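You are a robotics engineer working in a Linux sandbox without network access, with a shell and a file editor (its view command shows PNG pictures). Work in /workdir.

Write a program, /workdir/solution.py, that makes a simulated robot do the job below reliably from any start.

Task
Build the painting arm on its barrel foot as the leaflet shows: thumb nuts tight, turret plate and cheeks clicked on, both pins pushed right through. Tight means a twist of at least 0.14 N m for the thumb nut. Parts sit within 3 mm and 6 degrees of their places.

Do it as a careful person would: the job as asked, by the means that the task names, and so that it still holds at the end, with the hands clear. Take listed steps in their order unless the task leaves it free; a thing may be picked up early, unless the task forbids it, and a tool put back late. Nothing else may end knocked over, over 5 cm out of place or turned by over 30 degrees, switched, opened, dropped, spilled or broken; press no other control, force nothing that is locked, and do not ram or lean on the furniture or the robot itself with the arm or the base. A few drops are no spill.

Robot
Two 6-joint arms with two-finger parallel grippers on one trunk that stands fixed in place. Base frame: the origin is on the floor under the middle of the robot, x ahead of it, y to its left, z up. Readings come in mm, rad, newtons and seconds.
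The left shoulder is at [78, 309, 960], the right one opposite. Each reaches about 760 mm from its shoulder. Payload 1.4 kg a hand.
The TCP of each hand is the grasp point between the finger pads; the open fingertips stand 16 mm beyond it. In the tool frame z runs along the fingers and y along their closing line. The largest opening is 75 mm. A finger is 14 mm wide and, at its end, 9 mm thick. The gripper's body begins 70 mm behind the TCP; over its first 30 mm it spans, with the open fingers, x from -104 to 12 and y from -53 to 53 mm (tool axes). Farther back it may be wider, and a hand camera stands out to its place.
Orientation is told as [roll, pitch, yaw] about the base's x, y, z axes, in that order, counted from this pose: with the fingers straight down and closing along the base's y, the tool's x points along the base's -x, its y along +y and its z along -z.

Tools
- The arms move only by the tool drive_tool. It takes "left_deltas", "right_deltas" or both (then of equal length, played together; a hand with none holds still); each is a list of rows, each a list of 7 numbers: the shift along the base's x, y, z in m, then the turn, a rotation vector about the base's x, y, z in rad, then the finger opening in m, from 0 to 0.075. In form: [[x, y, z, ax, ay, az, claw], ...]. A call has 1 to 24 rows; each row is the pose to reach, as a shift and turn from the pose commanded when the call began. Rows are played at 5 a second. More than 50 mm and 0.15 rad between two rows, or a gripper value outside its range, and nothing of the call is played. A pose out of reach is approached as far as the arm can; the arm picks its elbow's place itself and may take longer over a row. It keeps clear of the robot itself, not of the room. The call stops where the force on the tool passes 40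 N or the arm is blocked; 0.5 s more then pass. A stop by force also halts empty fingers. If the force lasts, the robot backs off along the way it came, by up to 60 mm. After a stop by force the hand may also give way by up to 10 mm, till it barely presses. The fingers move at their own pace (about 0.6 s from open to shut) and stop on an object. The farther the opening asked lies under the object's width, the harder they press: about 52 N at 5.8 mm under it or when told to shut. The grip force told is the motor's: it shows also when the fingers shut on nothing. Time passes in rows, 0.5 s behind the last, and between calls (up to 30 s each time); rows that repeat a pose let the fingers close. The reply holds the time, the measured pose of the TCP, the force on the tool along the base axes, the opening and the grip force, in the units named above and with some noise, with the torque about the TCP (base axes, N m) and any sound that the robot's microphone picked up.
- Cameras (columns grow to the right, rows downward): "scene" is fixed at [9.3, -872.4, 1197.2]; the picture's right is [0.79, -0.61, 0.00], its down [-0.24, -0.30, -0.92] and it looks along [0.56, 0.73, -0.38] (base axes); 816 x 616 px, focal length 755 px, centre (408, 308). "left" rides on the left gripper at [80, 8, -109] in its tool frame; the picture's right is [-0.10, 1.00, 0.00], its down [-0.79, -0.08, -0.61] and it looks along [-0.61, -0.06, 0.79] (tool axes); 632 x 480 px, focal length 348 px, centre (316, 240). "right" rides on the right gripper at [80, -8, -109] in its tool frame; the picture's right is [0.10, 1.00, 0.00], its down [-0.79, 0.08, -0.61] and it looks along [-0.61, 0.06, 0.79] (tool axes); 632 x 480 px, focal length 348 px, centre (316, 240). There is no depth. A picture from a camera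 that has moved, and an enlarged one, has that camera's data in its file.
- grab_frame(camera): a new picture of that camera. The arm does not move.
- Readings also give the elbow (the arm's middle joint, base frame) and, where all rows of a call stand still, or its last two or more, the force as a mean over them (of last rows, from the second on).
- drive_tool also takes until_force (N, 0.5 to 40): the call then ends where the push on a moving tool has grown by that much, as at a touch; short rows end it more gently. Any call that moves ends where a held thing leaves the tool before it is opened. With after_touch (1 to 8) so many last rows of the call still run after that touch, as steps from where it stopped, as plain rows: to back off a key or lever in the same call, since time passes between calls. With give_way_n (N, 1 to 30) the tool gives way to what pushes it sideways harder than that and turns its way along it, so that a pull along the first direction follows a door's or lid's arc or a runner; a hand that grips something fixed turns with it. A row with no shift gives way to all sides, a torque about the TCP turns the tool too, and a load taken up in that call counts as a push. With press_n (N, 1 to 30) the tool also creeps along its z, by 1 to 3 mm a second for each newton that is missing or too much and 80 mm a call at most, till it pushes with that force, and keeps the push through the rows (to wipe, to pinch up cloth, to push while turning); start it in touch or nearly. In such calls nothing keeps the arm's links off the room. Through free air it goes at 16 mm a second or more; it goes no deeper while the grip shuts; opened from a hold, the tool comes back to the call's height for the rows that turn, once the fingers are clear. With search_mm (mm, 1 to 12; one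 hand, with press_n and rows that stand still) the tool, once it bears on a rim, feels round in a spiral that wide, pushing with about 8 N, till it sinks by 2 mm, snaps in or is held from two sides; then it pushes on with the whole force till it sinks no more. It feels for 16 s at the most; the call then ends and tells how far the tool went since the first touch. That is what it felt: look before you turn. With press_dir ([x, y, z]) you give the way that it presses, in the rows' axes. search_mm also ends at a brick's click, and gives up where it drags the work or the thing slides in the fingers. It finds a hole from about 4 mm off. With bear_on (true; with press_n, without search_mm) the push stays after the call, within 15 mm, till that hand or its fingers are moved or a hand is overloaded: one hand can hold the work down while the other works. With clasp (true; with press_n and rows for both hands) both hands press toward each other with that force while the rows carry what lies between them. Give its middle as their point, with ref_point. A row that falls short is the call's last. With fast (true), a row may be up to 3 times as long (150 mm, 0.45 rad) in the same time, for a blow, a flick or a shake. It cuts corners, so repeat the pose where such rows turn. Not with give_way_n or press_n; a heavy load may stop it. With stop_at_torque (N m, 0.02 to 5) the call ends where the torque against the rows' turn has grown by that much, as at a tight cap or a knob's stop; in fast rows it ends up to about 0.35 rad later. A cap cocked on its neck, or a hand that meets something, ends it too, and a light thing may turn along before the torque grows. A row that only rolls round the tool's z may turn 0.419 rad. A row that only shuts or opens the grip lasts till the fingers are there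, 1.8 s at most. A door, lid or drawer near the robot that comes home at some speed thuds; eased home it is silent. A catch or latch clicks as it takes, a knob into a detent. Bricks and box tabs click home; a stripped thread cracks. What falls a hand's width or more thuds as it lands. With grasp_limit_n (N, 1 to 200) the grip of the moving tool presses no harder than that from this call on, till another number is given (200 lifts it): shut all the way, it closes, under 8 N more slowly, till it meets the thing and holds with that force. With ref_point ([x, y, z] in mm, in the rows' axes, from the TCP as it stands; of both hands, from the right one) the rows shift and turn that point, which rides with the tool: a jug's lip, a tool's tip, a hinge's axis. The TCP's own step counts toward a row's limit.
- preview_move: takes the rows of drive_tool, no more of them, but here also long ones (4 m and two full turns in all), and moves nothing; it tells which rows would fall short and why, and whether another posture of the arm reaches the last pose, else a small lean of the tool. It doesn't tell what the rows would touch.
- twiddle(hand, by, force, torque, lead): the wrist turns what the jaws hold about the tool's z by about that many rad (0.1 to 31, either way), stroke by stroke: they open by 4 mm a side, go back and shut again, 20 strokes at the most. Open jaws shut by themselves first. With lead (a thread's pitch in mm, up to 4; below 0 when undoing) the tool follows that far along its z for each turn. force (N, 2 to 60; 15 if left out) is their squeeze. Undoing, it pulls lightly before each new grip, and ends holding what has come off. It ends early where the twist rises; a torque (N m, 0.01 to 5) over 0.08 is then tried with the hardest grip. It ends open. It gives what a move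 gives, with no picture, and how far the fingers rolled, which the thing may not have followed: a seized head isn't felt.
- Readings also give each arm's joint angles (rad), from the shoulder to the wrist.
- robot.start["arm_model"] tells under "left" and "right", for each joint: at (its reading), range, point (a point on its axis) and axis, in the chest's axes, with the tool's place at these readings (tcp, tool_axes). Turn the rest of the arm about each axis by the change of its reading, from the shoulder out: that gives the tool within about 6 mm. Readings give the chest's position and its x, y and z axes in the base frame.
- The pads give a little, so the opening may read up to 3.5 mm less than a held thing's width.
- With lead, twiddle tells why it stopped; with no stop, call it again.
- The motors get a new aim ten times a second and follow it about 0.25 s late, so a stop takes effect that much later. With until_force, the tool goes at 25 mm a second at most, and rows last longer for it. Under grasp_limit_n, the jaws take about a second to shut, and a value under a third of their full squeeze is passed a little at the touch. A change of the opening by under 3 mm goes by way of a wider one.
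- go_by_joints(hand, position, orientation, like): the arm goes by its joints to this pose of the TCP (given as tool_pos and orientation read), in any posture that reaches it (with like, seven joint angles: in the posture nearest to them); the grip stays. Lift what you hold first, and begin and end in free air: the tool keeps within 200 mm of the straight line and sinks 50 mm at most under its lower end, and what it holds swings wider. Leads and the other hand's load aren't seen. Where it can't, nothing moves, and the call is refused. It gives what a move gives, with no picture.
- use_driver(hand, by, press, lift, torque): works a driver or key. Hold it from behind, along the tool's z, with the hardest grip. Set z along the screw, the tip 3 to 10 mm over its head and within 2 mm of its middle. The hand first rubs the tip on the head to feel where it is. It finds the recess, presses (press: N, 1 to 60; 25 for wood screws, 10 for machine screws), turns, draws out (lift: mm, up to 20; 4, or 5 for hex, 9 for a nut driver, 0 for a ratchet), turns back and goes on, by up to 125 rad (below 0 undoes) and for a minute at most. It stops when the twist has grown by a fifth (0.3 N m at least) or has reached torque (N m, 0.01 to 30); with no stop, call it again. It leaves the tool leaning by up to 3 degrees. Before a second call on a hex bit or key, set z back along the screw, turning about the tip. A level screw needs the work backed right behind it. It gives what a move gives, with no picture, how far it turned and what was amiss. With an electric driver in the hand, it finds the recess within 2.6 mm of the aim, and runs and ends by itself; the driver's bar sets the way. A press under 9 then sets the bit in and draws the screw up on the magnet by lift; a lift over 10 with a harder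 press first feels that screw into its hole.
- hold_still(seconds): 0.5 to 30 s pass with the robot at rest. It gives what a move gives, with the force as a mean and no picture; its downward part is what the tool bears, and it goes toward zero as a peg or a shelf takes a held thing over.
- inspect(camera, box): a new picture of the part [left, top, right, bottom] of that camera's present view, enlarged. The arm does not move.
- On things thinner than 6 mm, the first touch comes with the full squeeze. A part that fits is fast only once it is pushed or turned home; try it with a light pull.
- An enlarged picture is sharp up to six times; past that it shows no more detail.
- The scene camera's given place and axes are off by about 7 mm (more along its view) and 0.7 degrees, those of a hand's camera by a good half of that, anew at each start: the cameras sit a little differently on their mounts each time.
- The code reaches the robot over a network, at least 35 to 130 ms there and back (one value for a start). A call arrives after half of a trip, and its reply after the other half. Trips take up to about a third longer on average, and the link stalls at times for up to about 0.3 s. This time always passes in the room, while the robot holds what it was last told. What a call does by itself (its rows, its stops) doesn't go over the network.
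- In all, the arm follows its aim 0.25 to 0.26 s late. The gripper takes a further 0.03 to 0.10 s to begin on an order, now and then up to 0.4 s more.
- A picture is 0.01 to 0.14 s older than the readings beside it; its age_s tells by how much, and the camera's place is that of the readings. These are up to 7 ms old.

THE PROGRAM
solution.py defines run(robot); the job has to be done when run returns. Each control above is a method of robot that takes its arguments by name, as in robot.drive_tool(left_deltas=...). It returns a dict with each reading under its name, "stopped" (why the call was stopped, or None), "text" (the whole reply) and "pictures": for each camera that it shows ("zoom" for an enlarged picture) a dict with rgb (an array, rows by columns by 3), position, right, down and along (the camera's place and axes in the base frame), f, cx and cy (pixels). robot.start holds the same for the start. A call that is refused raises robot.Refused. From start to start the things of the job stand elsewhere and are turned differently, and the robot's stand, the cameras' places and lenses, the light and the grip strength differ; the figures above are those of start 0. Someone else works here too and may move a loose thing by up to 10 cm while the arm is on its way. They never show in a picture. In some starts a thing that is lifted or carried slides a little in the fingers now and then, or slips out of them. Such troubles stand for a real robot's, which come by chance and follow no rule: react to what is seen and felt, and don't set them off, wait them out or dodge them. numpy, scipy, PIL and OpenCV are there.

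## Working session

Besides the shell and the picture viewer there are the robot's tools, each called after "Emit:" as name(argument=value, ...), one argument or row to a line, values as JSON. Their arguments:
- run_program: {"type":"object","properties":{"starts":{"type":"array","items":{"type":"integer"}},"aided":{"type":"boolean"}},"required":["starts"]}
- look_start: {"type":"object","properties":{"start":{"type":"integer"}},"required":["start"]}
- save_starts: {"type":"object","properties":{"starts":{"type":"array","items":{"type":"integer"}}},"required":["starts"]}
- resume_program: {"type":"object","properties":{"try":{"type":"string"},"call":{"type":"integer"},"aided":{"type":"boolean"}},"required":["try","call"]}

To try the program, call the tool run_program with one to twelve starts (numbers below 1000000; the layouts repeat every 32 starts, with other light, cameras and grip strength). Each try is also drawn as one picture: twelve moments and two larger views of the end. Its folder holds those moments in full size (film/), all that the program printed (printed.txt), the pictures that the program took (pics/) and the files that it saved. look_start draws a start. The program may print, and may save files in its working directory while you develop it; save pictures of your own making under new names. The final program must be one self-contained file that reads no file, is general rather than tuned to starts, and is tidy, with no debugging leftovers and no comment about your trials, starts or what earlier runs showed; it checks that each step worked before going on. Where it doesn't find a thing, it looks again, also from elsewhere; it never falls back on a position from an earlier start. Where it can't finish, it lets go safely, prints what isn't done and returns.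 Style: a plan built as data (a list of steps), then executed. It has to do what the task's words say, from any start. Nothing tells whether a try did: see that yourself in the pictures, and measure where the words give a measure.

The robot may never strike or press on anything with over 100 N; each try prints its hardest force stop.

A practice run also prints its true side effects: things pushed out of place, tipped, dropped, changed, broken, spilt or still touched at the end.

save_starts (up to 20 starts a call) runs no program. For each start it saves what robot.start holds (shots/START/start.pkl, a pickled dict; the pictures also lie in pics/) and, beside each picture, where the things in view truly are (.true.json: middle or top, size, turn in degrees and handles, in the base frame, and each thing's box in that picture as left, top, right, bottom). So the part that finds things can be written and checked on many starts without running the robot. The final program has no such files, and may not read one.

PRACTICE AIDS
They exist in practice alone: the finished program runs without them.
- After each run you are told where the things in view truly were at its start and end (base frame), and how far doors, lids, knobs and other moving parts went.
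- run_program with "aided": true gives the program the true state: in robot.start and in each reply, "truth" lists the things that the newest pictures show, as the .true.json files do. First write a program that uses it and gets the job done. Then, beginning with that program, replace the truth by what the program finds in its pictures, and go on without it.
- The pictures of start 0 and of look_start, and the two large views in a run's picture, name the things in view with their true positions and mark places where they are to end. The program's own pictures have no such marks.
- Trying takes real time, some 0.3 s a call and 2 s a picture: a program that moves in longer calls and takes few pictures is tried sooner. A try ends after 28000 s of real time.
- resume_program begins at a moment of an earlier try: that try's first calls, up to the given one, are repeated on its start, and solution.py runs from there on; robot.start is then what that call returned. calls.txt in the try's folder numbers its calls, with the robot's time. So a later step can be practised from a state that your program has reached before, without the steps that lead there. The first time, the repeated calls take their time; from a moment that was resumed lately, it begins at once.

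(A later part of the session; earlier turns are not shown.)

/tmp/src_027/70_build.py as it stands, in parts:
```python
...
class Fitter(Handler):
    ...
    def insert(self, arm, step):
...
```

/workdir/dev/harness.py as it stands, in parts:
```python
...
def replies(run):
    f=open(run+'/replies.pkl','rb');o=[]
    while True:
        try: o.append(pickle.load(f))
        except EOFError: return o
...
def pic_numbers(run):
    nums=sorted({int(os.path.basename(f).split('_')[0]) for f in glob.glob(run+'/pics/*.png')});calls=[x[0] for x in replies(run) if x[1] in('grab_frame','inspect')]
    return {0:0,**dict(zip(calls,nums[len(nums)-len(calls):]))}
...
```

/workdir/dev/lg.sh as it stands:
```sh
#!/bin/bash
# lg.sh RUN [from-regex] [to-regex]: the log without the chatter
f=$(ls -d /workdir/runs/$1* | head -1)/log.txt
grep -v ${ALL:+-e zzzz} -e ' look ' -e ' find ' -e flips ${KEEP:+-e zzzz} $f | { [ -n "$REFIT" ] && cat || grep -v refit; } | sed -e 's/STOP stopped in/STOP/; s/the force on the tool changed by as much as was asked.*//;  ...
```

```bash
cd /workdir; cat src/45_find.py; cat src/30_vision.py
```

```text
# ---------------------------------------------------------------- finding loose parts

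COLOURS = {  # ranges of hue (degrees), saturation and brightness
    "red": ((-25, 8), (0.55, 9), (2.5, 9)), "orange": ((-70, -45), (0.5, 9), (3, 9)),
    "brass": ((-88, -70), (0.5, 9), (3, 9)), "wood": ((-80, -42), (0.13, 0.45), (4.2, 9)),
    "blue": ((90, 130), (0.45, 9), (2.5, 9)), "green": ((-165, -125), (0.45, 9), (3, 9)),
    "pink": ((0, 30), (0.2, 0.5), (4.3, 9)), "dark": ((-180, 180), (0, 0.3), (0, 4.25)),
    "white": ((-180, 180), (0, 0.085), (4.25, 9))}
TIPS = layer(list(itertools.product(range(-28, 29, 4), repeat=2)), 0) * DEG
VOXEL = vec(5, 5, 7)
SEARCHED = np.stack(np.meshgrid(np.arange(-225, 240, VOXEL[0]), np.arange(-500, 460, VOXEL[1]),
                                np.arange(-7, 50, VOXEL[2]), indexing="ij"), -1)


def coloured(view, colour):
    """Where the view shows the colour. White counts only near edges, for the table is white as well."""
    if colour not in view.masks:
        redness, blueness = np.moveaxis(view.tint[..., :2] - view.colour_cast(), 2, 0)
        values = (np.arctan2(blueness, redness) / DEG, np.hypot(redness, blueness), view.tint[..., 2])
        mask = np.all([(low <= v) & (v <= high) for v, (low, high) in zip(values, COLOURS[colour])], 0)
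        if colour == "white":
            reach = np.ones((int(view.f * 9 / norm(view.eye - view.on_level(view.size * (0.5, 0.3)))) | 1,) * 2)
            mask &= cv2.morphologyEx(view.tint[..., 2], cv2.MORPH_GRADIENT, reach) > 0.2
        view.masks[colour] = mask.astype(np.uint8)
    return view.masks[colour]


def open_ground(view, bodies):
    """Where the view is not taken up by the bodies."""
    size = (view.size // 5).astype(int)
    uv = (np.stack(np.meshgrid(*map(np.arange, size)), -1).reshape(-1, 2) + 0.5) * view.size / size
    free = ~hidden_by(placed(view.blockers + bodies, 2.0), view.eye, view.on_level(uv, 3.0))
    return cv2.resize(free.reshape(size[::-1]).astype(np.uint8), view.rgb.shape[1::-1], interpolation=cv2.INTER_NEAREST)


def peaks(share, places, least, most):
    """The middles of the highest patches in a map of the places, the highest first."""
    found = []
    while share.max() > least and len(found) < most:
        top = np.unravel_index(share.argmax(), share.shape)
        labels = ndimage.label(share > 0.7 * share.max())[0]
        patch = places[labels == labels[top]]
        patch = patch[norm(patch - places[top], axis=1) < 40, :]
        found.append(patch.mean(0))
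        share[cKDTree(patch[:, :2]).query(places[:, :, 0, :2], distance_upper_bound=16)[0] < 16] = 0
    return found


def blobs(views, bodies, colours):
    """For each colour, the middles of the small spaces that most views show in it, the surest first."""
    points, weights = SEARCHED.reshape(-1, 3), []
    seen, hits = np.zeros(len(points)), {colour: np.zeros(len(points)) for colour in colours}
    for view in views:
        index = np.flatnonzero(view.shows(points))
        u, v = view.pixel(points[index]).astype(int).T
        weights.append(open_ground(view, bodies) / np.float32(sum(norm(o.eye - view.eye) < 1 for o in views) ** 0.4))
        seen[index] += weights[-1][v, u]
        for colour in colours:
            hits[colour][index] += weights[-1][v, u] * coloured(view, colour)[v, u]
    found, by_the_cloth = {}, (SEARCHED[..., 0] > 145) & (SEARCHED[..., 1] > 260)
    for colour in colours:
        share = (hits[colour] / (seen + 0.5) * (seen > 1.2)).reshape(SEARCHED.shape[:3])
        share = ndimage.gaussian_filter(share, (0.7, 0.7, 0.5), mode="nearest")
        share -= ndimage.grey_opening(share, (13, 13, 1) if colour in ("wood", "green") else (8, 8, 1))
        share *= np.where((SEARCHED[..., 0] > (240 if colour == "red" else 192)) | by_the_cloth, 0.5, 1)
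        found[colour] = peaks(share * (1 - SEARCHED[..., 2] / 250), SEARCHED, 0.15, 10)
    if "white" in colours:
        found["white"] = eyelets(views, weights) + found["white"]
    return found


def blobs_on_top(views, bodies, colours):
    """The same for the spaces just over the barrel and what has been built on it."""
    places = np.stack(np.meshgrid(np.arange(-90, 91, 3.0), np.arange(-120, 100, 3.0), (4.0, 9.0, 14.0), indexing="ij"), -1)
    places[..., 2] -= Room(bodies).headroom(places * (1, 1, 0), 0)
    points = places.reshape(-1, 3)
    seen, hits = np.zeros(len(points)), {colour: np.zeros(len(points)) for colour in colours}
    for view in views:
        index = np.flatnonzero(view.shows(points) & (points[:, 2] > 20))
        index = index[~hidden_by(view.obstacles(bodies, 80 * EZ, 180), view.eye, points[index])]
        u, v = view.pixel(points[index]).astype(int).T
        seen[index] += 1
        for colour in colours:
            hits[colour][index] += coloured(view, colour)[v, u]
    shares = {colour: (hits[colour] / (seen + 0.5) * (seen > 1)).reshape(places.shape[:3]) for colour in colours}
    return {colour: peaks(ndimage.gaussian_filter(share, (1, 1, 0)), places, 0.3, 5) for colour, share in shares.items()}


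def eyelets(views, weights):
    """The middles of upright spacers: where the views show a dark hole in a bright ring."""
    places = np.stack(np.meshgrid(np.arange(-225, 240, 1.3), np.arange(-500, 460, 1.3), (0.0, 12.0), indexing="ij"), -1)
    ring = np.zeros((9, 9), np.uint8)
    ring[[0, 4, 8, 4, 1, 1, 7, 7], [4, 0, 4, 8, 1, 7, 1, 7]] = 1
    hits, seen = np.zeros((2, *places.shape[:3]))
    for (view, weight), k in itertools.product(zip(views, weights), (0, 1)):
        uv = view.pixel(places[:, :, k])
        light, weight = sample(view.tint[..., 2], uv), sample(np.pad(weight[1:-1, 1:-1], 1), uv)
        hits[..., k] += weight * (cv2.erode(light, ring) - light).clip(0, 0.3)
        seen[..., k] += weight
    return peaks(hits / (seen + 1), places - 6 * EZ, 0.04, 6)


def laid(kind, T, ground, tips):
    """The part let down from T onto the ground, with that of the tips in which it lies lowest: (pose, tipped)."""
    middle = put(T, kind.middle)
    points = (put(T, kind.shape.cover(5)) - middle) @ Rotation.from_rotvec(tips).as_matrix().swapaxes(1, 2)
    heights = -ground.headroom(points + middle * (1, 1, 0), 0).min(1) - MARGINS[0]
    best = (heights + 1.5 * norm(tips, axis=1)).argmin()
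    return nudged(T, np.r_[0, 0, heights[best] - middle[2], tips[best]], middle), tips[best].any()


def ways_to_lie(kind, rest, spot, ground):
    """The poses with this side up in which the part's coloured middle is over the spot: [(pose, tipped)]."""
    found = []
    for yaw in np.arange(0, 359 / kind.symmetry(rest), min(20, 900 / kind.shape.radius)) * DEG:
        T = pose(R=rz(yaw)) @ rest
        T = shifted(T, (spot - put(T, kind.tinted.mean(0))) * (1, 1, 0))
        around = (put(T, kind.shape.cover(5)) - put(T, kind.middle)) * (1.15, 1.15, 0)
        floor = -ground.headroom(around + put(T, kind.middle) * (1, 1, 0), 0) - MARGINS[0]
        found += [(shifted(T, level * EZ), False) for level in {0, TABLE, floor.max().round()}
                  if (np.abs(floor - level) < 1).mean() > 0.35]
        if np.ptp(floor) > 1:
            axis = np.cross(unit((floor - floor.mean()).clip(-6, 6) @ around), EZ)
            found += [laid(kind, T, ground, tips) for tips in (TIPS, 12 * DEG * axis[None], 24 * DEG * axis[None])]
    return found


def overlaps(kind, poses, spot, sights):
    """For each pose, how well the outline of the part's coloured piece matches the patches of that colour."""
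    shares, corners = np.zeros(len(poses)), np.array([put(T, kind.tinted_corners) for T in poses])
    for view, _ in sights:
        scale = 24 * view.depth(spot) / view.f / (norm(np.ptp(kind.tinted_corners, axis=0)) / 2 + 5)
        window = view.pixel(spot) + (np.stack(np.meshgrid(range(48), range(48)), -1) - 24) / scale
        patch = sample(coloured(view, kind.colour), window) > 0
        for k, uv in enumerate((view.pixel(corners) - view.pixel(spot)) * scale + 24):
            drawn = cv2.fillConvexPoly(np.zeros((48, 48), np.uint8), cv2.convexHull(np.rint(uv).astype(np.int32)), 1)
            shares[k] += (drawn & patch).sum() / max((drawn | patch).sum(), 1)
    return shares / len(sights)


def lying_doubt(shift, turn, tipped):
    return spread((shift, shift, 0.6 * shift), 0.7 * turn) if tipped else spread((shift, shift, 0.3), (0.4, 0.4, turn))


def colour_match(kind, T, sights):
    """How well the views bear out the part's colours at that pose, from 0 to 1."""
    def share(points, *colours):
        return np.mean([np.max([sample(coloured(view, c), view.pixel(put(T, points))) for c in colours], 0)
                        for view, _ in sights])

    if kind.colour == "red":
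        return np.sqrt(share(kind.tinted, "red") * share(kind.untinted, "dark", "red"))
    return max(share(kind.tinted, kind.colour), 0.5 * (kind.colour == "white"))


def clearest(views, bodies, spot, radius, count=4):
    """The views that show the ball round the spot best, one for each standpoint, as (view, obstacles)."""
    around, ranked, chosen = np.r_[np.eye(3), -np.eye(3)[:2]], [], []
    for view in views:
        if view.shows(spot + 6 * around, 5).all():
            obstacles = view.obstacles(bodies, spot, radius)
            shown = 1 - hidden_by(obstacles, view.eye, spot + 9 * around + 4 * EZ).mean()
            whole = view.shows(spot + 0.7 * radius * around).all()
            if shown > 0.3:
                ranked.append((norm(view.eye - spot) / view.f / shown ** 2 * (1 if whole else 2), view, obstacles))
    for _, view, obstacles in sorted(ranked, key=lambda entry: entry[0]):
        if all(norm(view.eye - other.eye) > 30 for other, _ in chosen):
            chosen.append((view, obstacles))
    return chosen[:count]


def recognise(kind, spot, views, bodies):
    """The best fit of a part of this kind whose coloured middle is near the spot; None if there is none."""
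    ground, guesses = Room(bodies), []
    sights = clearest(views, bodies, spot, norm(kind.shape.hull - kind.tinted.mean(0), axis=1).max() + 5)
    for ways in filter(None, (ways_to_lie(kind, rest, spot, ground) for rest, _ in kind.rests if sights)):
        matches = vec(*[colour_match(kind, T, sights) for T, _ in ways])
        matches *= (matches > 0.2) * (0.2 + overlaps(kind, [T for T, _ in ways], spot, sights))
        guesses += [(matches[k] * 0.97 ** rank, *ways[k]) for rank, k in enumerate(np.argsort(-matches)[:8])]
    guesses.sort(key=lambda guess: -guess[0])
    fits = [judged(kind, T, tipped, 3.5, sights, ground, 60) for match, T, tipped in guesses[:18] if match > 0.4 * guesses[0][0]]
    fits = [judged(kind, fit.T, fit.tipped, 1.5, sights, ground, 200) for fit in sorted(fits, key=lambda f: -f.score)[:3]]
    best = max(fits, key=lambda fit: fit.score, default=None)
    return best and (right_way_round(kind, best, sights, ground) if best.score > 0.15 else best)


def judged(kind, T, tipped, doubt, sights, ground, most):
    """A fit whose score takes in the colours, and whether the part would lie so."""
    fit = fit_shape(kind.shape, T, lying_doubt(doubt, 3 * doubt, tipped), sights, most=most)
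    sunk = np.abs(ground.headroom(put(fit.T, kind.shape.cover(5)), 0).min() + MARGINS[0]) if tipped else 0
    fit.evidence = fit.support * (1 - 0.2 / max(fit.score, 0.01))
    fit.score *= (0.6 + 0.4 * colour_match(kind, fit.T, sights)) * fit.support / (fit.support + 20)
    fit.tipped, fit.score = tipped, fit.score - 0.01 * min(sunk, 8)
    return fit


def right_way_round(kind, fit, sights, ground):
    """Of the half turns that give the part much the same outline, the one that the most edges bear out."""
    fits = [judged(kind, fit.T @ flip, fit.tipped, 1.2, sights, ground, 2000) for flip in kind.flips]
    log("flips", [(f.score, f.evidence) for f in fits])  # DEV
    return max(fits, key=lambda f: f.evidence)
# ---------------------------------------------------------------- pictures and edge fitting

MAT_TINT = vec(-0.08, 0.08)
LIFT = (255 * (np.arange(256) / 255) ** 0.6).astype(np.float32)


def picture_pose(picture):
    u, _, v = np.linalg.svd(np.column_stack([picture["right"], picture["down"], picture["along"]]))
    return pose(picture["position"], u @ v)


def sample(image, uv):
    uv = np.asarray(uv)
    flat = (uv.reshape(len(uv), -1, 2) - 0.5).astype(np.float32)
    values = cv2.remap(image, flat[..., 0], flat[..., 1], cv2.INTER_LINEAR, borderMode=cv2.BORDER_REPLICATE)
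    return values.reshape(uv.shape[:-1] + image.shape[2:])


class View:
    """A picture with its camera's pose, and the bodies that may stand in its way."""

    def __init__(self, picture, T, blockers=()):
        self.rgb, self.T, self.blockers = picture["rgb"], T, list(blockers)
        self.f, self.middle = picture["f"], vec(picture["cx"], picture["cy"])
        self.size = vec(*self.rgb.shape[1::-1])
        self.lifted = cv2.GaussianBlur(LIFT[self.rgb], (0, 0), 0.7)
        self.cast, self.masks = None, {}

    def tint(self):
        """Redness, blueness and brightness, as logarithms."""
        r, g, b = np.moveaxis(np.log(cv2.GaussianBlur(self.rgb.astype(np.float32), (0, 0), 1.2) + 4), 2, 0)
        return np.dstack([r - g, b - g, g])

    def colour_cast(self):
        """How far the commonest light tint where the mat should be is from the mat's own."""
        if self.cast is None:
            tints = sample(self.tint, [self.middle, *self.pixel(GRID[0][self.shows(GRID[0])])])
            tints = tints[tints[:, 2] > 4.3, :2]
            alike = norm(tints[:, None] - tints, axis=2) < 0.03
            self.cast = np.median(tints[alike[alike.sum(1).argmax()]], 0) - MAT_TINT if len(tints) > 15 else np.zeros(2)
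        return self.cast

    def mat(self):
        """Where the picture shows the bare, pale blue mat."""
        redness, blueness = np.moveaxis(self.tint[..., :2] - self.colour_cast() - MAT_TINT, 2, 0)
        bare = (np.abs(blueness - redness - 0.07) < 0.15) & (np.abs(blueness + redness) < 0.1) & (self.tint[..., 2] > 3.9)
        return cv2.erode(bare.astype(np.uint8), np.ones((5, 5)), borderValue=0).astype(np.float32)

    @property
    def eye(self):
        return self.T[:3, 3]

    def depth(self, points):
        return (np.asarray(points) - self.eye) @ self.T[:3, 2]

    def pixel(self, points):
        c = (np.asarray(points, float) - self.eye) @ self.T[:3, :3]
        return self.middle + self.f * c[..., :2] / np.maximum(c[..., 2:], 1.0)

    def ray(self, uv):
        xy = (np.asarray(uv, float) - self.middle) / self.f
        return unit(np.concatenate([xy, np.ones_like(xy[..., :1])], -1) @ self.T[:3, :3].T)

    def on_level(self, uv, z=0.0):
        d = self.ray(uv)
        return self.eye + d * ((z - self.eye[2]) / np.minimum(d[..., 2:], -1e-3))

    def shows(self, points, border=3):
        uv = self.pixel(points)
        return (self.depth(points) > 20) & (uv > border).all(-1) & (uv < self.size - border).all(-1)

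    def slopes(self, points, normals, pivot):
        """How many pixels the points move along the normals for each part of a small shift and turn."""
        c = (points - self.eye) @ self.T[:3, :3]
        g = np.c_[normals, -(normals * c[:, :2]).sum(1) / c[:, 2]] * (self.f / c[:, 2:]) @ self.T[:3, :3].T
        return np.c_[g, np.cross(points - pivot, g)]

    def obstacles(self, bodies, centre, radius):
        """What may hide a ball from this view: pieces of the bodies and of the robot."""
        return before(placed(bodies) + placed(self.blockers, 0.7), self.eye, centre, radius)

    def outline(self, shape, T, obstacles, most=350):
        """The shape's edge points that this view shows: (points, tangents, weights)."""
        to_eye = unit(put(inv(T), self.eye) - shape.points)
        a, b = (to_eye * shape.n1).sum(1), (to_eye * shape.n2).sum(1)
        facing = np.where(shape.smooth, a * b < 0, np.maximum(a, b) > 0.08)
        facing &= np.abs((to_eye * shape.tangents).sum(1)) < 0.96
        index = np.flatnonzero(facing & self.shows(put(T, shape.points), 5))
        index = index[::max(1, len(index) // (2 * most))]
        index = index[~hidden_by(placed([(shape, T)]) + obstacles, self.eye, put(T, shape.points[index]))]
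        index = index[np.linspace(0, len(index) - 1, min(most, len(index))).astype(int)]
        weights = shape.weights[index] * np.where(a[index] * b[index] < 0, 1.0, 0.6)
        return put(T, shape.points[index]), shape.tangents[index] @ T[:3, :3].T, weights


class Probes:
    """Search lines across a model's projected lines, with the likely places of the true line on each."""

    def __init__(self, view, points, tangents, weights, pivot, cov, ridge=False):
        uv = view.pixel(points)
        along = unit(view.pixel(points + 0.1 * tangents) - uv)
        self.normals = np.c_[-along[:, 1], along[:, 0]]
        self.J = view.slopes(points, self.normals, pivot)
        self.weights, self.uv, self.ridge = weights, uv, ridge
        doubt = np.sqrt(((self.J @ cov) * self.J).sum(1))
        self.reach = int(np.clip(2.6 * np.percentile(doubt, 80) + 4, 5, 60))
        across = np.arange(-self.reach, self.reach + 1.0)[:, None] * self.normals[:, None]
        if ridge:
            bases = view.pixel(points[:, None] + np.linspace(-7, 7, 9)[:, None] * tangents[:, None])
            grey = sample(view.lifted, bases[:, :, None] + across[:, None]).mean((1, 3))
            width = max(1.0, view.f / 650)
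            strength = (ndimage.gaussian_filter1d(grey, 0.6 * width) - ndimage.gaussian_filter1d(grey, 2.0 * width)).clip(0)
            level, self.sharpness = strength / (strength + 0.35), 0.25 * width
        else:
            bases = uv[:, None] + np.array([-2.0, 0, 2])[:, None] * along[:, None]
            colour = sample(view.lifted, bases[:, :, None] + across[:, None])
            strength = norm(np.gradient(colour.mean(1), axis=1), axis=-1)
            aslant = norm(colour[:, 2] - colour[:, 0], axis=-1) / 4
            clean = (strength - 1.3 * aslant - 0.5).clip(0)
            level, self.sharpness = clean / (clean + 4.0), 0.6
        before, after = np.roll(strength, 1, 1), np.roll(strength, -1, 1)
        peak = (strength >= before) & (strength > after)
        peak[:, [0, -1]] = False
        self.level = level * peak * np.sqrt(strength / (ndimage.maximum_filter1d(strength, 9, axis=1) + 1e-6))
        bend = np.minimum(before - 2 * strength + after, -1e-6)
        self.places = np.arange(-self.reach, self.reach + 1.0) + (0.5 * (before - after) / bend).clip(-0.5, 0.5)

    def field(self, blur):
        out = self.level.copy()
        for k in range(1, min(int(2 * blur) + 1, self.reach)):
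            fall = np.exp(-0.5 * (k / blur) ** 2)
            out[:, k:] = np.maximum(out[:, k:], fall * self.level[:, :-k])
            out[:, :-k] = np.maximum(out[:, :-k], fall * self.level[:, k:])
        return (out - 0.7 * out.mean(1, keepdims=True)) * self.weights[:, None]

    def scores(self, steps, blur):
        index = np.rint(steps @ self.J.T + self.reach).astype(np.int32).clip(0, 2 * self.reach)
        return self.field(blur).ravel()[index + np.arange(len(self.J)) * (2 * self.reach + 1)].sum(1)

    def nearest(self, step, blur):
        """For each line, the offset of its best match and that match's worth."""
        miss = self.places - (self.J @ step)[:, None]
        worth = self.level / (1 + (miss / blur) ** 2) ** 2
        rows, best = np.arange(len(worth)), worth.argmax(1)
        return self.places[rows, best], worth[rows, best]


class Fit:
    """A fitted pose, its covariance about the pivot, and how well the pictures bear it out (0 to 1)."""

    def __init__(self, T, cov, score=0.0, support=0.0, probes=()):
        self.T, self.cov, self.score, self.support, self.probes = T, cov, score, support, probes

    def doubt(self):
        """The largest deviation in mm and in degrees."""
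        return (np.sqrt(np.linalg.eigvalsh(self.cov[:3, :3])[-1]),
                np.sqrt(np.linalg.eigvalsh(self.cov[3:, 3:])[-1]) / DEG)


def search(probes, offset, prior, cov):
    """The step that best lays the model's lines on the pictures', by narrowing random search."""
    total = sum(p.weights.sum() for p in probes)
    J = np.vstack([p.J for p in probes])
    best, cloud = np.zeros(6), cov
    for count in (1500, 500, 300, 300):
        pixels = np.sqrt(((J @ cloud) * J).sum(1).mean())
        if pixels < 0.8:
            break
        steps = best + RANDOM.standard_normal((count, 6)) @ np.linalg.cholesky(cloud).T
        steps[0] = best
        away = steps + offset
        score = sum(p.scores(steps, max(1.0, pixels / 3)) for p in probes) / total
        order = np.argsort(0.006 * ((away @ prior) * away).sum(1) - score)
        best = steps[order[0]]
        leaders = steps[order[:20]] - best
        cloud = 0.3 * leaders.T @ leaders / 20 + 0.03 * cloud
    return best


def fit_pose(make_probes, T0, cov, pivot, rounds=3):
    """Fits a pose to pictures. The pivot (own frame) is the point that the prior covariance refers to."""
    prior = np.linalg.inv(cov)
    T, doubt, fit = T0, cov, Fit(T0, cov)
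    for k in range(rounds):
        probes = make_probes(T, put(T, pivot), doubt)
        if sum(len(p.J) for p in probes) < 12:
            return Fit(T0, cov)
        offset = gap(T0 @ pose(pivot), T @ pose(pivot))
        step = search(probes, offset, prior, doubt) if k < rounds - 1 else np.zeros(6)
        for blur in (3.0, 2.0, 1.5, 1.2, 1.2):
            H, g, support = prior.copy(), -prior @ offset, 0.0
            for p in probes:
                target, worth = p.nearest(step, blur * (0.7 if p.ridge else 1))
                w = worth * p.weights / p.sharpness ** 2 / 4
                H += (p.J * w[:, None]).T @ p.J
                g += p.J.T @ (w * target)
                support += worth @ p.weights
            step = np.linalg.solve(H, g)
        T = nudged(T, step, put(T, pivot))
        fit = Fit(T, np.linalg.inv(H), support / sum(p.weights.sum() for p in probes), support, probes)
        fit.step = step
        doubt = fit.cov + doubt * (0.15 if k < rounds - 2 else 0.01)
    return fit


def sights_of(views, bodies, centre, radius):
    return [(view, view.obstacles(bodies, centre, radius)) for view in views]


def fit_shape(shape, T0, cov, sights, rounds=3, most=300):
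    """Fits a shape's pose to (view, obstacles) pairs. The covariance is taken about the shape's centre."""
    def make_probes(T, about, doubt):
        outlines = [(view, view.outline(shape, T, obstacles, most)) for view, obstacles in sights]
        return [Probes(view, *lines, about, doubt) for view, lines in outlines if len(lines[0]) > 3]

    return fit_pose(make_probes, T0, cov, shape.centre, rounds)
```

```bash
cd /workdir; REFIT=1 W=230 dev/lg.sh 027_start3 'CHECKPOINT prepare' 'CHECKPOINT base servo' | grep -v creep | head -90; grep ' find TURRET' runs/027_start3/log.txt | awk '$1<400' | cut -c1-200 | head -20
```

```text
47 CHECKPOINT prepare cpu 34
47 ready battery inf inf
47 plan drag left 4.70 0.00 0 [130.0 121.2 -3.7|59.3 82.9 84.1] [145.7 12.9 25.8|-72.1 125.0 -58.3]
55 refit BATTERY ((0.62 [0.1 -0.2 -0.0|-0.5 -0.6 -0.4]) (0.62 [0.1 -0.2 -0.1|-0.5 -0.6 -0.4])) 407.90 (0.04 0.13)
59 dragged [0.0 120.0 0.0] [12.5 110.2 -7.4|-3.2 -4.7 -1.1] [4.3 -2.6 4.0]
60 LOST BATTERY [142.7 111.2 -3.8|58.7 82.6 83.5]
75 refit BATTERY ((0.10 [0.1 -0.8 0.2|1.0 1.1 0.1])) 83.47 (0.37 0.94)
75 FOUND BATTERY [123.8 118.8 -3.9|59.1 82.3 83.9]
75 ready battery inf inf
75 plan tow left 3.31 26.00 33.48 None [141.4 126.1 6.4|-8.3 137.1 4.0]
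78 REVIEW TURRET 0.69 0.23 0.18
78 LOST TURRET [70.0 180.0 8.0|0.0 0.0 0.0]
78 TROUBLE battery a part has been moved
92 refit TURRET ((0.12 [-0.7 0.4 0.2|-1.2 -1.4 1.6])) 96.08 (0.33 0.58)
161 refit TURRET ((0.13 [0.0 0.5 0.2|-1.1 -1.8 3.2])) 310.30 (0.23 0.33)
205 refit TURRET ((0.13 [-1.5 1.5 -1.1|1.5 -1.0 0.5])) 469.11 (0.16 0.33)
205 ready battery inf inf
205 plan tow left 3.28 26.00 33.48 None [141.4 126.1 6.4|-8.3 137.1 4.0]
212 refit BATTERY ((0.61 [-0.1 0.2 0.4|-0.4 0.3 -0.3]) (0.61 [-0.1 0.2 0.4|-0.4 0.3 -0.3])) 356.97 (0.05 0.13)
214 at grasp [-2.8 0.7 -1.9|0.2 0.6 -0.1] [3.0 -0.8 0.2]
215 at grasp [-1.1 -0.1 -0.9|-0.0 0.2 -0.0] [-4.9 1.4 1.1]
216 closed 26.00 24.70 [0.3 -0.4 1.4|-0.2 -0.1 0.2] [0.1 -0.5 0.9]
220 refit BATTERY ((0.56 [0.2 0.4 -0.9|1.0 -1.2 -0.2]) (0.54 [0.3 0.4 -1.0|1.2 -1.2 0.3]) (0.42 [0.6 -2.0 0.6|1.7 0.8 5.5]) (0.49 [0.7 0.4 -1.1|0.8 -1.3 -0.1]) (0.37 [1.0 -4.6 -1.0|3.0 -1.1 11.7]) (0.61 [-0.6 0.3 1.0|1.9 1.1 5.1])
221 lifted 24.70 [-1.5 2.9 -1.2|3.3 1.0 6.3]
224 refit BATTERY ((0.41 [0.6 0.0 -0.2|-2.4 0.1 -7.1]) (0.41 [0.6 0.0 -0.2|-2.7 0.1 -7.2]) (0.41 [0.6 0.0 -0.2|-2.6 0.1 -7.2]) (0.44 [1.0 0.1 0.1|-4.4 2.2 -10.8]) (0.42 [0.6 0.0 -0.2|-2.5 0.1 -7.1]) (0.42 [0.3 -0.0 0.3|-2.5 0.8 -6
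232 refit BATTERY ((0.49 [-1.1 0.0 0.5|0.3 0.3 1.4]) (0.46 [-1.0 -0.4 0.2|-1.4 -0.6 1.5]) (0.45 [-1.0 -0.4 0.1|-1.0 -0.6 1.6]) (0.49 [-1.1 0.1 0.5|0.3 0.3 1.5]) (0.46 [0.8 -0.0 -0.1|0.3 -0.2 0.7]) (0.45 [-1.0 -0.4 0.3|-1.1 -0.3 1.
234 put down [0.9 -0.4 2.1|-0.0 0.1 -0.1] [-0.5 1.1 0.7]
241 refit BATTERY ((0.26 [-1.6 0.5 -0.7|0.2 -0.5 0.1]) (0.32 [1.0 1.0 -4.1|0.5 -4.3 7.8])) 181.84 (0.08 0.21)
241 ready battery 7.69 7.69
241 ready base servo 2.09 2.09
241 ready far spacer 2.56 2.56
241 ready near spacer 1.49 1.49
241 ready far thumb nut 1.66 1.66
241 ready near thumb nut 2.22 2.22
241 ready forearm 8.89 8.89
241 ready wrist block inf inf
241 plan drag right 1.97 0.00 0 [149.1 -386.8 -4.7|-12.4 24.3 51.7] [145.2 -364.6 37.7|72.1 125.0 58.3]
251 refit BLOCK ((0.55 [0.0 -0.0 0.1|0.1 0.1 -0.0]) (0.55 [0.0 -0.0 0.1|0.1 0.1 -0.0])) 392.15 (0.05 0.11)
255 dragged [0.0 -20.0 0.0] [3.8 -13.4 -12.6|1.9 -1.6 0.7] [-1.0 1.6 2.0]
256 LOST BLOCK [152.9 -380.3 -4.6|-12.2 24.3 51.7]
269 refit BLOCK ((0.17 [0.1 1.5 -1.0|1.9 -1.3 0.5])) 88.74 (0.27 0.76)
269 FOUND BLOCK [143.4 -379.7 -11.7|-0.1 -0.1 54.0]
269 ready wrist block 7.83 inf
269 ready wrist servo 6.06 6.06
269 CHECKPOINT battery cpu 145
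269 plan put down right 7.70 26 26 [-1.0 -279.9 8.4|90.0 0.0 0.0] [-119.4 -59.4 23.5|-18.0 166.1 2.1]
274 refit BATTERY ((0.26 [-0.1 -0.4 -0.2|-0.3 0.2 -0.7]) (0.58 [-1.6 -0.1 -0.1|-0.6 2.5 -7.5])) 304.45 (0.04 0.17)
276 at grasp [0.1 -0.2 0.2|-0.1 -0.1 -0.0] [-3.8 -2.9 1.0]
277 closed 26 24.80 [-0.6 -0.7 -0.7|-0.1 -0.0 0.0] [-2.4 -1.5 0.1]
281 refit BATTERY ((0.57 [-0.0 -0.2 -0.4|0.1 -0.6 0.4])) 162.82 (0.19 0.37)
282 lifted 24.80 [0.7 0.0 0.5|-0.1 -0.6 -0.4]
283   >  {} STOP row 3 (right hand): the held thing left the tool; the commanded pose is now the measured one 
283 LOST BATTERY [-151.2 -64.1 55.3|65.8 72.3 73.8]
283 TROUBLE battery the part slipped out of the fingers
302 refit BATTERY ((0.08 [1.4 -1.3 -0.9|2.6 0.8 1.2])) 88.85 (0.18 0.68)
302 FOUND BATTERY [-122.2 -66.5 8.4|58.3 83.6 84.0]
302 plan put down right 8.48 26 26 [-1.0 -279.9 8.4|90.0 0.0 0.0] [-100.3 -58.5 21.2|-28.0 157.5 4.9]
309 refit BATTERY ((0.54 [-0.2 0.0 0.1|0.0 0.2 -0.3]) (0.54 [-0.2 0.0 0.1|0.0 0.2 -0.3])) 349.82 (0.04 0.16)
311 at grasp [0.9 0.0 -1.1|-0.2 -0.2 0.1] [-0.4 -1.0 -0.3]
312 closed 26 24.70 [-0.1 -0.3 -1.2|-0.1 -0.1 0.1] [-1.8 -1.1 0.4]
316 refit BATTERY ((0.57 [1.0 0.4 0.3|-0.4 1.1 0.2])) 169.63 (0.16 0.27)
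317 lifted 24.70 [-1.4 0.1 2.0|-0.0 1.1 -0.2]
325 refit BATTERY ((0.52 [-0.1 0.4 0.4|0.4 -0.0 0.3]) (0.52 [-0.1 0.4 0.4|0.5 0.0 0.3]) (0.52 [-0.1 0.4 0.4|0.5 0.0 0.3])) 247.00 (0.12 0.21)
327 put down [-0.4 -0.4 -0.1|-0.4 -0.1 0.1] [0.7 0.2 4.2]
334 refit BATTERY ((0.59 [0.1 0.9 -0.0|0.3 0.1 -0.3]) (0.59 [0.1 1.0 0.0|0.4 0.2 -0.3])) 370.30 (0.09 0.17)
334 plan fit right 3.83 26 26 None [-1.1 -323.6 20.9|-116.5 -115.9 -20.7]
342 refit BATTERY ((0.64 [0.1 0.8 -0.2|-0.7 -0.1 -0.1]) (0.64 [0.1 0.8 -0.2|-0.7 -0.1 -0.1])) 378.46 (0.06 0.23)
344 at grasp [0.2 0.1 -1.2|0.1 0.2 -0.2] [0.0 -0.3 1.0]
345 closed 26 24.90 [-0.5 -0.1 -0.9|-0.0 0.2 0.1] [-1.3 -0.0 0.2]
349 refit BATTERY ((0.69 [-0.1 0.1 -0.1|0.2 0.4 0.1])) 222.66 (0.15 0.62)
350 lifted 24.90 [0.6 0.1 1.4|0.4 0.0 0.0]
359 refit BARREL ((0.50 [-0.3 0.9 0.2|-0.2 -0.1 0.3]) (0.51 [-0.3 1.0 0.2|-0.2 -0.1 0.4])) 375.23 (0.07 0.10)
359 refit BATTERY ((0.52 [-0.1 0.3 0.0|0.3 -0.0 0.6]) (0.52 [-0.2 0.5 0.0|0.5 -0.0 0.8]) (0.52 [-0.2 0.5 0.0|0.4 -0.0 0.7])) 283.68 (0.15 0.26)
359 MISS [-1.1 0.9 -46.5|-0.3 0.1 -0.1] [-0.5 -0.4 0.1]
361 ran up [1.2 0.3 -37.5|-0.1 -0.3 -0.1]
363 ran up [0.3 -0.0 -39.9|-0.2 0.0 -0.1]
368 refit BARREL ((0.49 [0.1 -0.1 0.0|0.2 -0.0 0.1]) (0.49 [0.1 -0.1 0.0|0.2 -0.0 0.1])) 355.82 (0.07 0.09)
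368 refit BATTERY ((0.57 [-0.1 0.2 -0.0|-0.2 0.1 -0.0]) (0.57 [-0.1 0.2 -0.0|-0.2 0.1 0.0]) (0.57 [-0.1 0.2 -0.0|-0.2 0.1 0.0])) 307.17 (0.14 0.24)
368 MISS [0.4 -0.6 -40.7|0.1 0.1 -0.0] [0.2 -0.3 0.4]
378 pushed [-0.3 -0.2 -2.7|0.3 -0.0 0.1] [0.2 -0.2 0.6]
385 refit BATTERY ((0.22 [-0.2 -0.2 -0.5|0.8 0.1 0.3]) (0.60 [0.2 -2.0 -3.2|0.3 -0.0 -0.3]) (0.59 [0.1 -1.3 -3.0|0.6 -0.0 -0.1]) (0.60 [0.2 -2.1 -3.2|0.3 0.0 -0.3])) 180.35 (0.37 0.41)
385 refit BARREL ((0.41 [0.3 -0.7 -0.3|0.0 0.0 -0.1]) (0.42 [0.4 -1.0 -0.4|-0.0 0.0 -0.2])) 330.76 (0.09 0.10)
385 LET GO [-0.3 1.1 0.2|0.0 -0.0 0.2] False
385 PLACED battery [-0.3 1.1 0.2|0.0 -0.0 0.2]
385 CHECKPOINT base servo cpu 160
92 find TURRET [41.2 197.7 4.9] (0.19 260.60 [53.9 196.4 18.0|-104.7 145.5 -1.0])
92 find TURRET [64.8 232.1 9.1] (0.07 54.52 [62.9 239.4 0.1|0.2 0.0 -176.1])
92 find TURRET [184.5 -41.6 43.5] (0.04 47.80 [184.8 -40.2 20.6|86.3 -30.8 -30.7])
92 find TURRET [20.0 235.0 45.5] (0.05 47.95 [15.9 244.2 41.7|3.0 25.9 -153.0])
92 find TURRET [100.0 225.0 -4.2] None
92 find TURRET [230.6 -63.9 8.6] (0.11 125.48 [228.0 -54.8 16.5|-124.2 -7.1 -123.6])
92 find TURRET [226.9 -114.6 8.1] (0.11 74.61 [235.3 -129.0 16.7|-2.0 -90.0 -2.2])
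92 find TURRET [187.5 147.5 49.0] None
92 find TURRET [80.0 195.0 21.0] (0.11 97.05 [69.3 200.5 10.4|159.3 83.1 0.9])
92 find TURRET [233.8 46.7 12.8] (0.05 43.89 [232.7 56.4 16.3|95.8 47.3 -96.0])
92 find TURRET [44.5 53.2 20.9] (0.12 86.64 [40.2 63.2 9.7|-179.9 -1.1 0.5])
161 find TURRET [43.3 198.2 4.4] (0.23 316.33 [55.2 197.7 18.5|72.2 -164.8 -1.2])
161 find TURRET [55.8 240.0 19.9] (0.06 56.20 [57.3 248.0 28.5|-125.6 2.4 126.8])
161 find TURRET [93.1 224.3 -3.3] (0.04 48.58 [96.5 237.4 10.0|169.0 -61.9 0.1])
161 find TURRET [22.3 230.0 39.8] (0.06 72.22 [19.1 216.6 31.3|3.0 93.6 35.6])
161 find TURRET [94.1 -229.5 32.5] None
161 find TURRET [83.3 253.3 -7.0] None
161 find TURRET [187.0 -81.5 44.1] (0.03 36.05 [187.7 -80.3 20.4|86.4 29.7 29.8])
161 find TURRET [230.3 -121.1 8.9] (0.12 117.11 [226.4 -127.0 16.2|0.8 90.1 -0.4])
161 find TURRET [65.0 162.5 14.0] (0.06 65.68 [59.1 174.3 10.0|180.0 -0.7 0.2])
```

```bash
cd /workdir; cat dev/rp.py; ls runs/027_start3/ov | head -20; cat runs/027_start3/printed.txt | tail -5; python - <<'E'
import sys;sys.path.insert(0,'dev')
from harness import *
run='runs/027_start3'
R=replies(run);pn=pic_numbers(run)
for n,name,k,r in R:
    if 55<n<95 and n in pn: print(n,name,k.get('camera'),pn[n],end=' | ')
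E
```

```text
"""state(run, call): the Builder replayed from the last checkpoint up to the first Trouble/divergence at or after that call."""
from harness import *
class Halt(BaseException): pass
def ck(run,call):
    run=glob.glob('/workdir/runs/'+run)[0]
    f=max((f for f in glob.glob(run+'/ck_*') if int(os.path.basename(f).split('_')[1])<=call),key=lambda f:int(os.path.basename(f).split('_')[1]))
    b=load(f);b.robot=Replay(run,int(os.path.basename(f).split('_')[1]));return b
def state(run,call):
    b=ck(run,call);lib.checkpoint=lambda *a:None;lib.show=lambda *a:None;lib.ONLY=None;lib.UPTO=None;old=lib.log
    def lg(*a):
        old(*a)
        if a[0]=='TROUBLE' and STATE['n']>=call: raise Halt
    lib.log=lg
    try: b.build()
    except (Halt,SystemExit,KeyError) as e: print('halt',STATE['n'],repr(e))
    lib.log=old
    return b
0055_examine_0.jpg
0055_examine_1.jpg
0055_examine_2.jpg
0212_examine_0.jpg
0212_examine_1.jpg
0212_examine_2.jpg
0220_closed_0.jpg
0220_closed_1.jpg
0241_examine_0.jpg
0241_examine_1.jpg
0241_examine_2.jpg
0251_examine_0.jpg
0251_examine_1.jpg
0251_examine_2.jpg
0274_examine_0.jpg
0274_examine_1.jpg
0274_examine_2.jpg
0281_closed_0.jpg
0281_closed_1.jpg
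0309_examine_0.jpg
e(f"the {step.name} is not to be found")
lib.Impasse: the turret plate is not to be found

63 grab_frame left 76 | 65 grab_frame left 79 | 67 grab_frame left 81 | 69 grab_frame left 83 | 71 grab_frame left 86 | 73 grab_frame left 88 | 75 inspect scene 90 | 77 grab_frame scene 93 | 78 inspect scene 94 | 80 grab_frame scene 96 | 82 grab_frame left 98 | 84 grab_frame left 100 | 86 grab_frame left 103 | 88 grab_frame left 105 | 90 grab_frame left 107 | 92 inspect scene 110 | 94 grab_frame right 113 | 
```

```bash
cd /workdir; python - <<'E'
import cv2,glob,numpy as np
p='runs/027_start3/pics/'
fs=[glob.glob(p+'%03d_*.png'%n)[0] for n in (83,94,100,105)]
ims=[cv2.resize(cv2.imread(f),(632,480)) for f in fs]
cv2.imwrite('view/a.png',np.vstack([np.hstack(ims[:2]),np.hstack(ims[2:])]))
E
```

```text
(no output)
```

View /workdir/view/a.png

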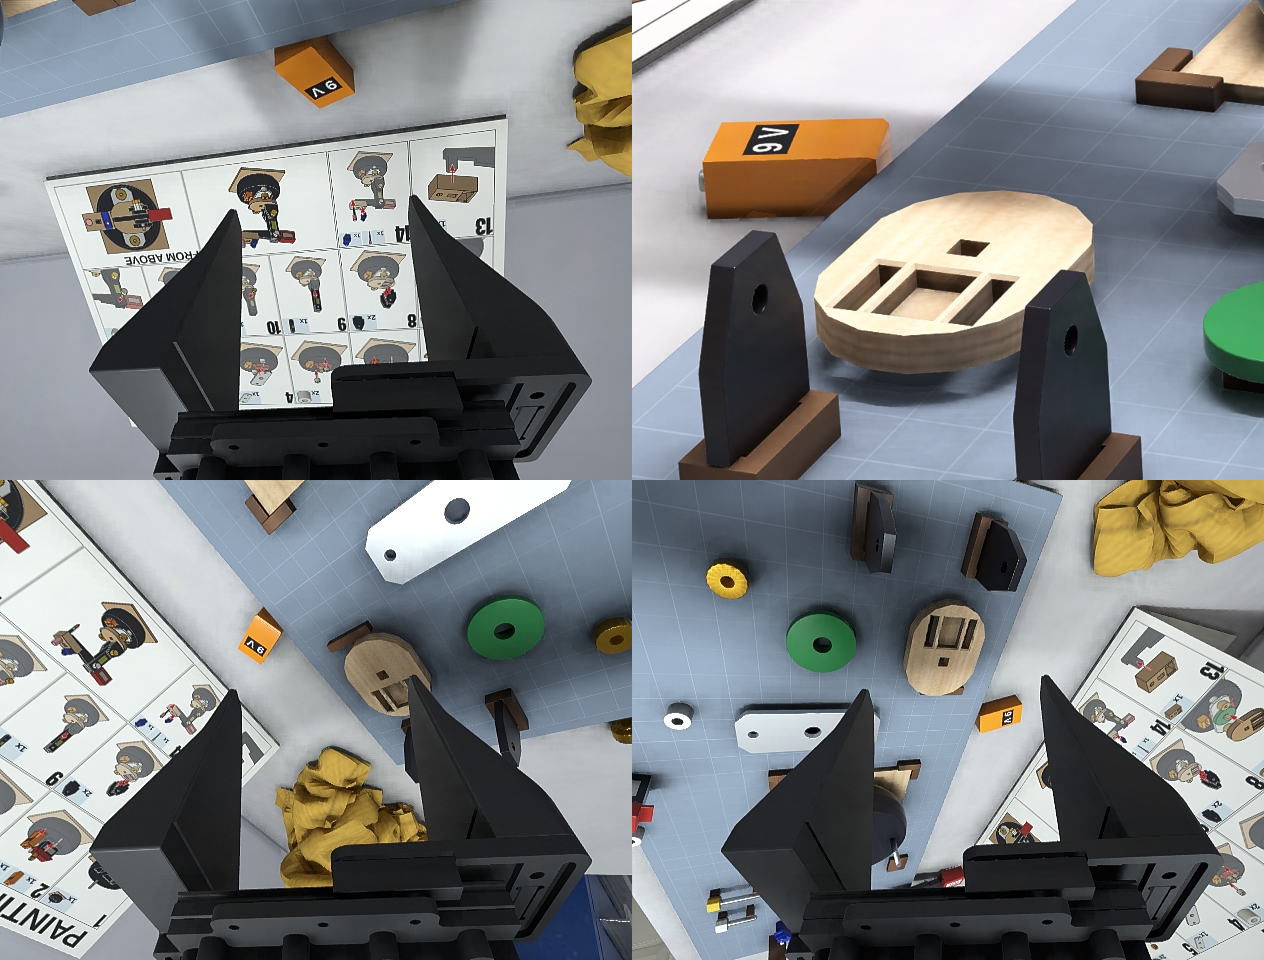

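```bash
cd /workdir; REFIT=1 W=230 dev/lg.sh 027_start5 'CHECKPOINT turret' | grep -v creep | head -40; echo; REFIT=1 W=200 dev/lg.sh 027_start6 'CHECKPOINT turret' | grep -v creep | head -40
```

```text
918 CHECKPOINT turret plate cpu 137
918 plan fit left 1.85 57 57 None [70.0 207.8 25.7|110.4 110.4 -29.6]
926 refit TURRET ((0.63 [0.2 0.2 0.1|0.1 0.0 -0.0]) (0.63 [0.2 0.2 0.1|0.1 0.0 -0.0])) 356.88 (0.05 0.14)
928 at grasp [-0.9 1.0 -0.7|0.2 0.3 0.5] [-0.8 0.1 1.0]
929 closed 57 55.80 [-1.6 0.2 0.4|0.2 0.1 -0.0] [1.5 0.2 1.9]
933 refit TURRET ((0.64 [-0.1 -0.9 0.9|-0.1 -1.7 -0.6])) 258.17 (0.21 0.19)
934 LOST TURRET [71.4 180.4 26.6|-0.1 -1.7 -0.6]
934 TROUBLE turret plate the part slipped out of the fingers
935   >  {} STOP row 1 (left hand): the held thing left the tool; the commanded pose is now the measured one 
935 TROUBLE clearing the arm was stopped on its way
957 refit TURRET ((0.10 [0.6 -0.9 1.1|0.3 1.5 -0.2])) 95.63 (0.20 0.56)
1025 refit TURRET ((0.11 [2.2 -0.6 0.9|-1.7 -1.1 2.8])) 303.86 (0.15 0.39)
1063 refit TURRET ((0.10 [-1.6 -0.3 -1.4|4.9 1.0 1.3])) 411.84 (0.11 0.31)
1082 refit TURRET ((0.09 [0.3 -1.0 1.0|-1.3 -1.3 -1.7])) 89.44 (0.20 0.60)
1146 refit TURRET ((0.11 [2.3 -0.5 0.9|-1.7 -1.1 2.9])) 303.32 (0.16 0.40)
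1188 refit TURRET ((0.10 [-2.1 -0.1 -1.2|4.8 1.3 0.5])) 420.07 (0.11 0.30)
1188 Traceback (most recent call last):
  File "solution.py", line 10, in run
    b.build();log('DONE');print('DONE')
    ~~~~~~~^^
  File "/workdir/src/70_build.py", line 610, in build
    self.persist(self.fit, step, 8)
    ~~~~~~~~~~~~^^^^^^^^^^^^^^^^^^^
  File "/workdir/src/70_build.py", line 562, in persist
    return action(step)
  File "/workdir/src/70_build.py", line 485, in fit
    part = self.part_for(step)
  File "/workdir/src/70_build.py", line 399, in part_for
    raise Impasse(f"the {step.name} is not to be found")
lib.Impasse: the turret plate is not to be found

1188 END cpu 393.56 MB 656

1181 CHECKPOINT turret plate cpu 198
1181 plan tow left 3.22 57 67.00 None [67.7 205.4 25.5|78.9 121.5 -27.9]
1189 refit TURRET ((0.62 [0.3 0.2 0.1|-0.0 -0.0 0.5]) (0.62 [0.3 0.2 0.1|-0.0 -0.0 0.6])) 359.12 (0.06 0.14)
1191 at grasp [0.2 -0.3 -1.8|0.3 0.1 0.2] [-4.0 0.1 0.1]
1192 at grasp [-0.1 -0.2 -1.4|0.3 0.1 0.2] [-4.2 1.2 -0.4]
1193 closed 57 50.20 [-2.1 0.1 -2.4|0.0 0.4 -0.1] [-1.7 0.3 0.4]
1200 refit TURRET ((0.12 [0.1 -0.0 0.8|-0.2 0.6 -0.6]) (0.11 [1.7 3.6 -0.6|-0.1 0.3 -0.2])) 72.00 (0.15 0.40)
1200 LOST TURRET [70.3 180.2 8.1|-0.0 -0.0 0.5]
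1200 TROUBLE turret plate the part is not where it should be
1215 refit TURRET ((0.08 [-0.1 -0.3 1.0|-0.5 1.2 -0.1])) 65.21 (0.27 0.79)
1271 refit TURRET ((0.09 [-0.1 -0.7 1.2|-1.1 1.1 -1.1])) 232.88 (0.18 0.45)
1271 FOUND TURRET [108.5 117.7 13.9|-5.4 -169.2 2.3]
1271 plan drag left 31.67 0.00 0 [108.5 197.7 13.9|-5.4 -169.2 2.3] [105.0 124.2 34.5|0.0 140.0 0.0]
1276 refit TURRET ((0.23 [0.4 -0.1 0.3|0.0 -0.4 0.4]) (0.23 [0.6 -0.2 0.2|0.1 -0.4 0.6])) 163.34 (0.17 0.52)
1280 dragged [0.0 80.0 0.0] [16.3 67.8 -13.2|-2.8 -4.2 -0.7] [1.4 -2.1 2.4]
1281 LOST TURRET [125.1 185.5 14.3|-4.8 -169.6 2.3]
1294 refit TURRET ((0.09 [-1.1 1.2 2.0|1.2 -0.5 0.3])) 93.06 (0.32 1.08)
1294 FOUND TURRET [112.5 164.0 2.0|4.4 14.4 33.6]
1294 plan drag left 0.56 0.00 0 [112.5 214.0 2.0|4.4 14.4 33.6] [105.5 168.7 33.7|0.0 140.0 0.0]
1301 refit TURRET ((0.54 [0.2 -0.0 0.0|-0.2 -0.1 -0.6]) (0.54 [0.2 -0.0 0.0|-0.3 -0.1 -0.6])) 305.34 (0.10 0.35)
1305 dragged [0.0 50.0 0.0] [17.6 40.4 -15.1|-2.1 -4.8 -0.4] [4.9 -2.2 1.5]
1306 LOST TURRET [130.3 204.4 2.0|4.2 14.4 33.1]
1321 refit TURRET ((0.06 [-0.2 -0.3 0.7|1.0 -0.1 -0.2])) 43.68 (0.49 1.30)
1380 refit TURRET ((0.08 [1.0 -1.1 -0.7|2.2 -1.3 -1.2])) 172.83 (0.37 0.91)
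1420 refit TURRET ((0.08 [1.0 -0.9 -0.5|2.3 -1.5 -0.9])) 276.77 (0.32 0.82)
1420 plan tow left 3.30 57 65.40 None [118.9 223.9 18.2|48.3 128.3 -28.5]
1427 refit TURRET ((0.03 [-0.0 0.1 0.5|-0.1 0.1 -0.0]) (0.18 [-8.2 -1.9 -0.8|1.6 0.9 9.5])) 113.24 (0.29 0.28)
1427 LOST TURRET [130.3 204.4 2.0|4.2 14.4 33.1]
1427 Traceback (most recent call last):
  File "solution.py", line 10, in run
    b.build();log('DONE');print('DONE')
    ~~~~~~~^^
  File "/workdir/src/70_build.py", line 610, in build
    self.persist(self.fit, step, 8)
    ~~~~~~~~~~~~^^^^^^^^^^^^^^^^^^^
  File "/workdir/src/70_build.py", line 562, in persist
    return action(step)
  File "/workdir/src/70_build.py", line 487, in fit
    self.bring(part, step)
    ~~~~~~~~~~^^^^^^^^^^^^
```

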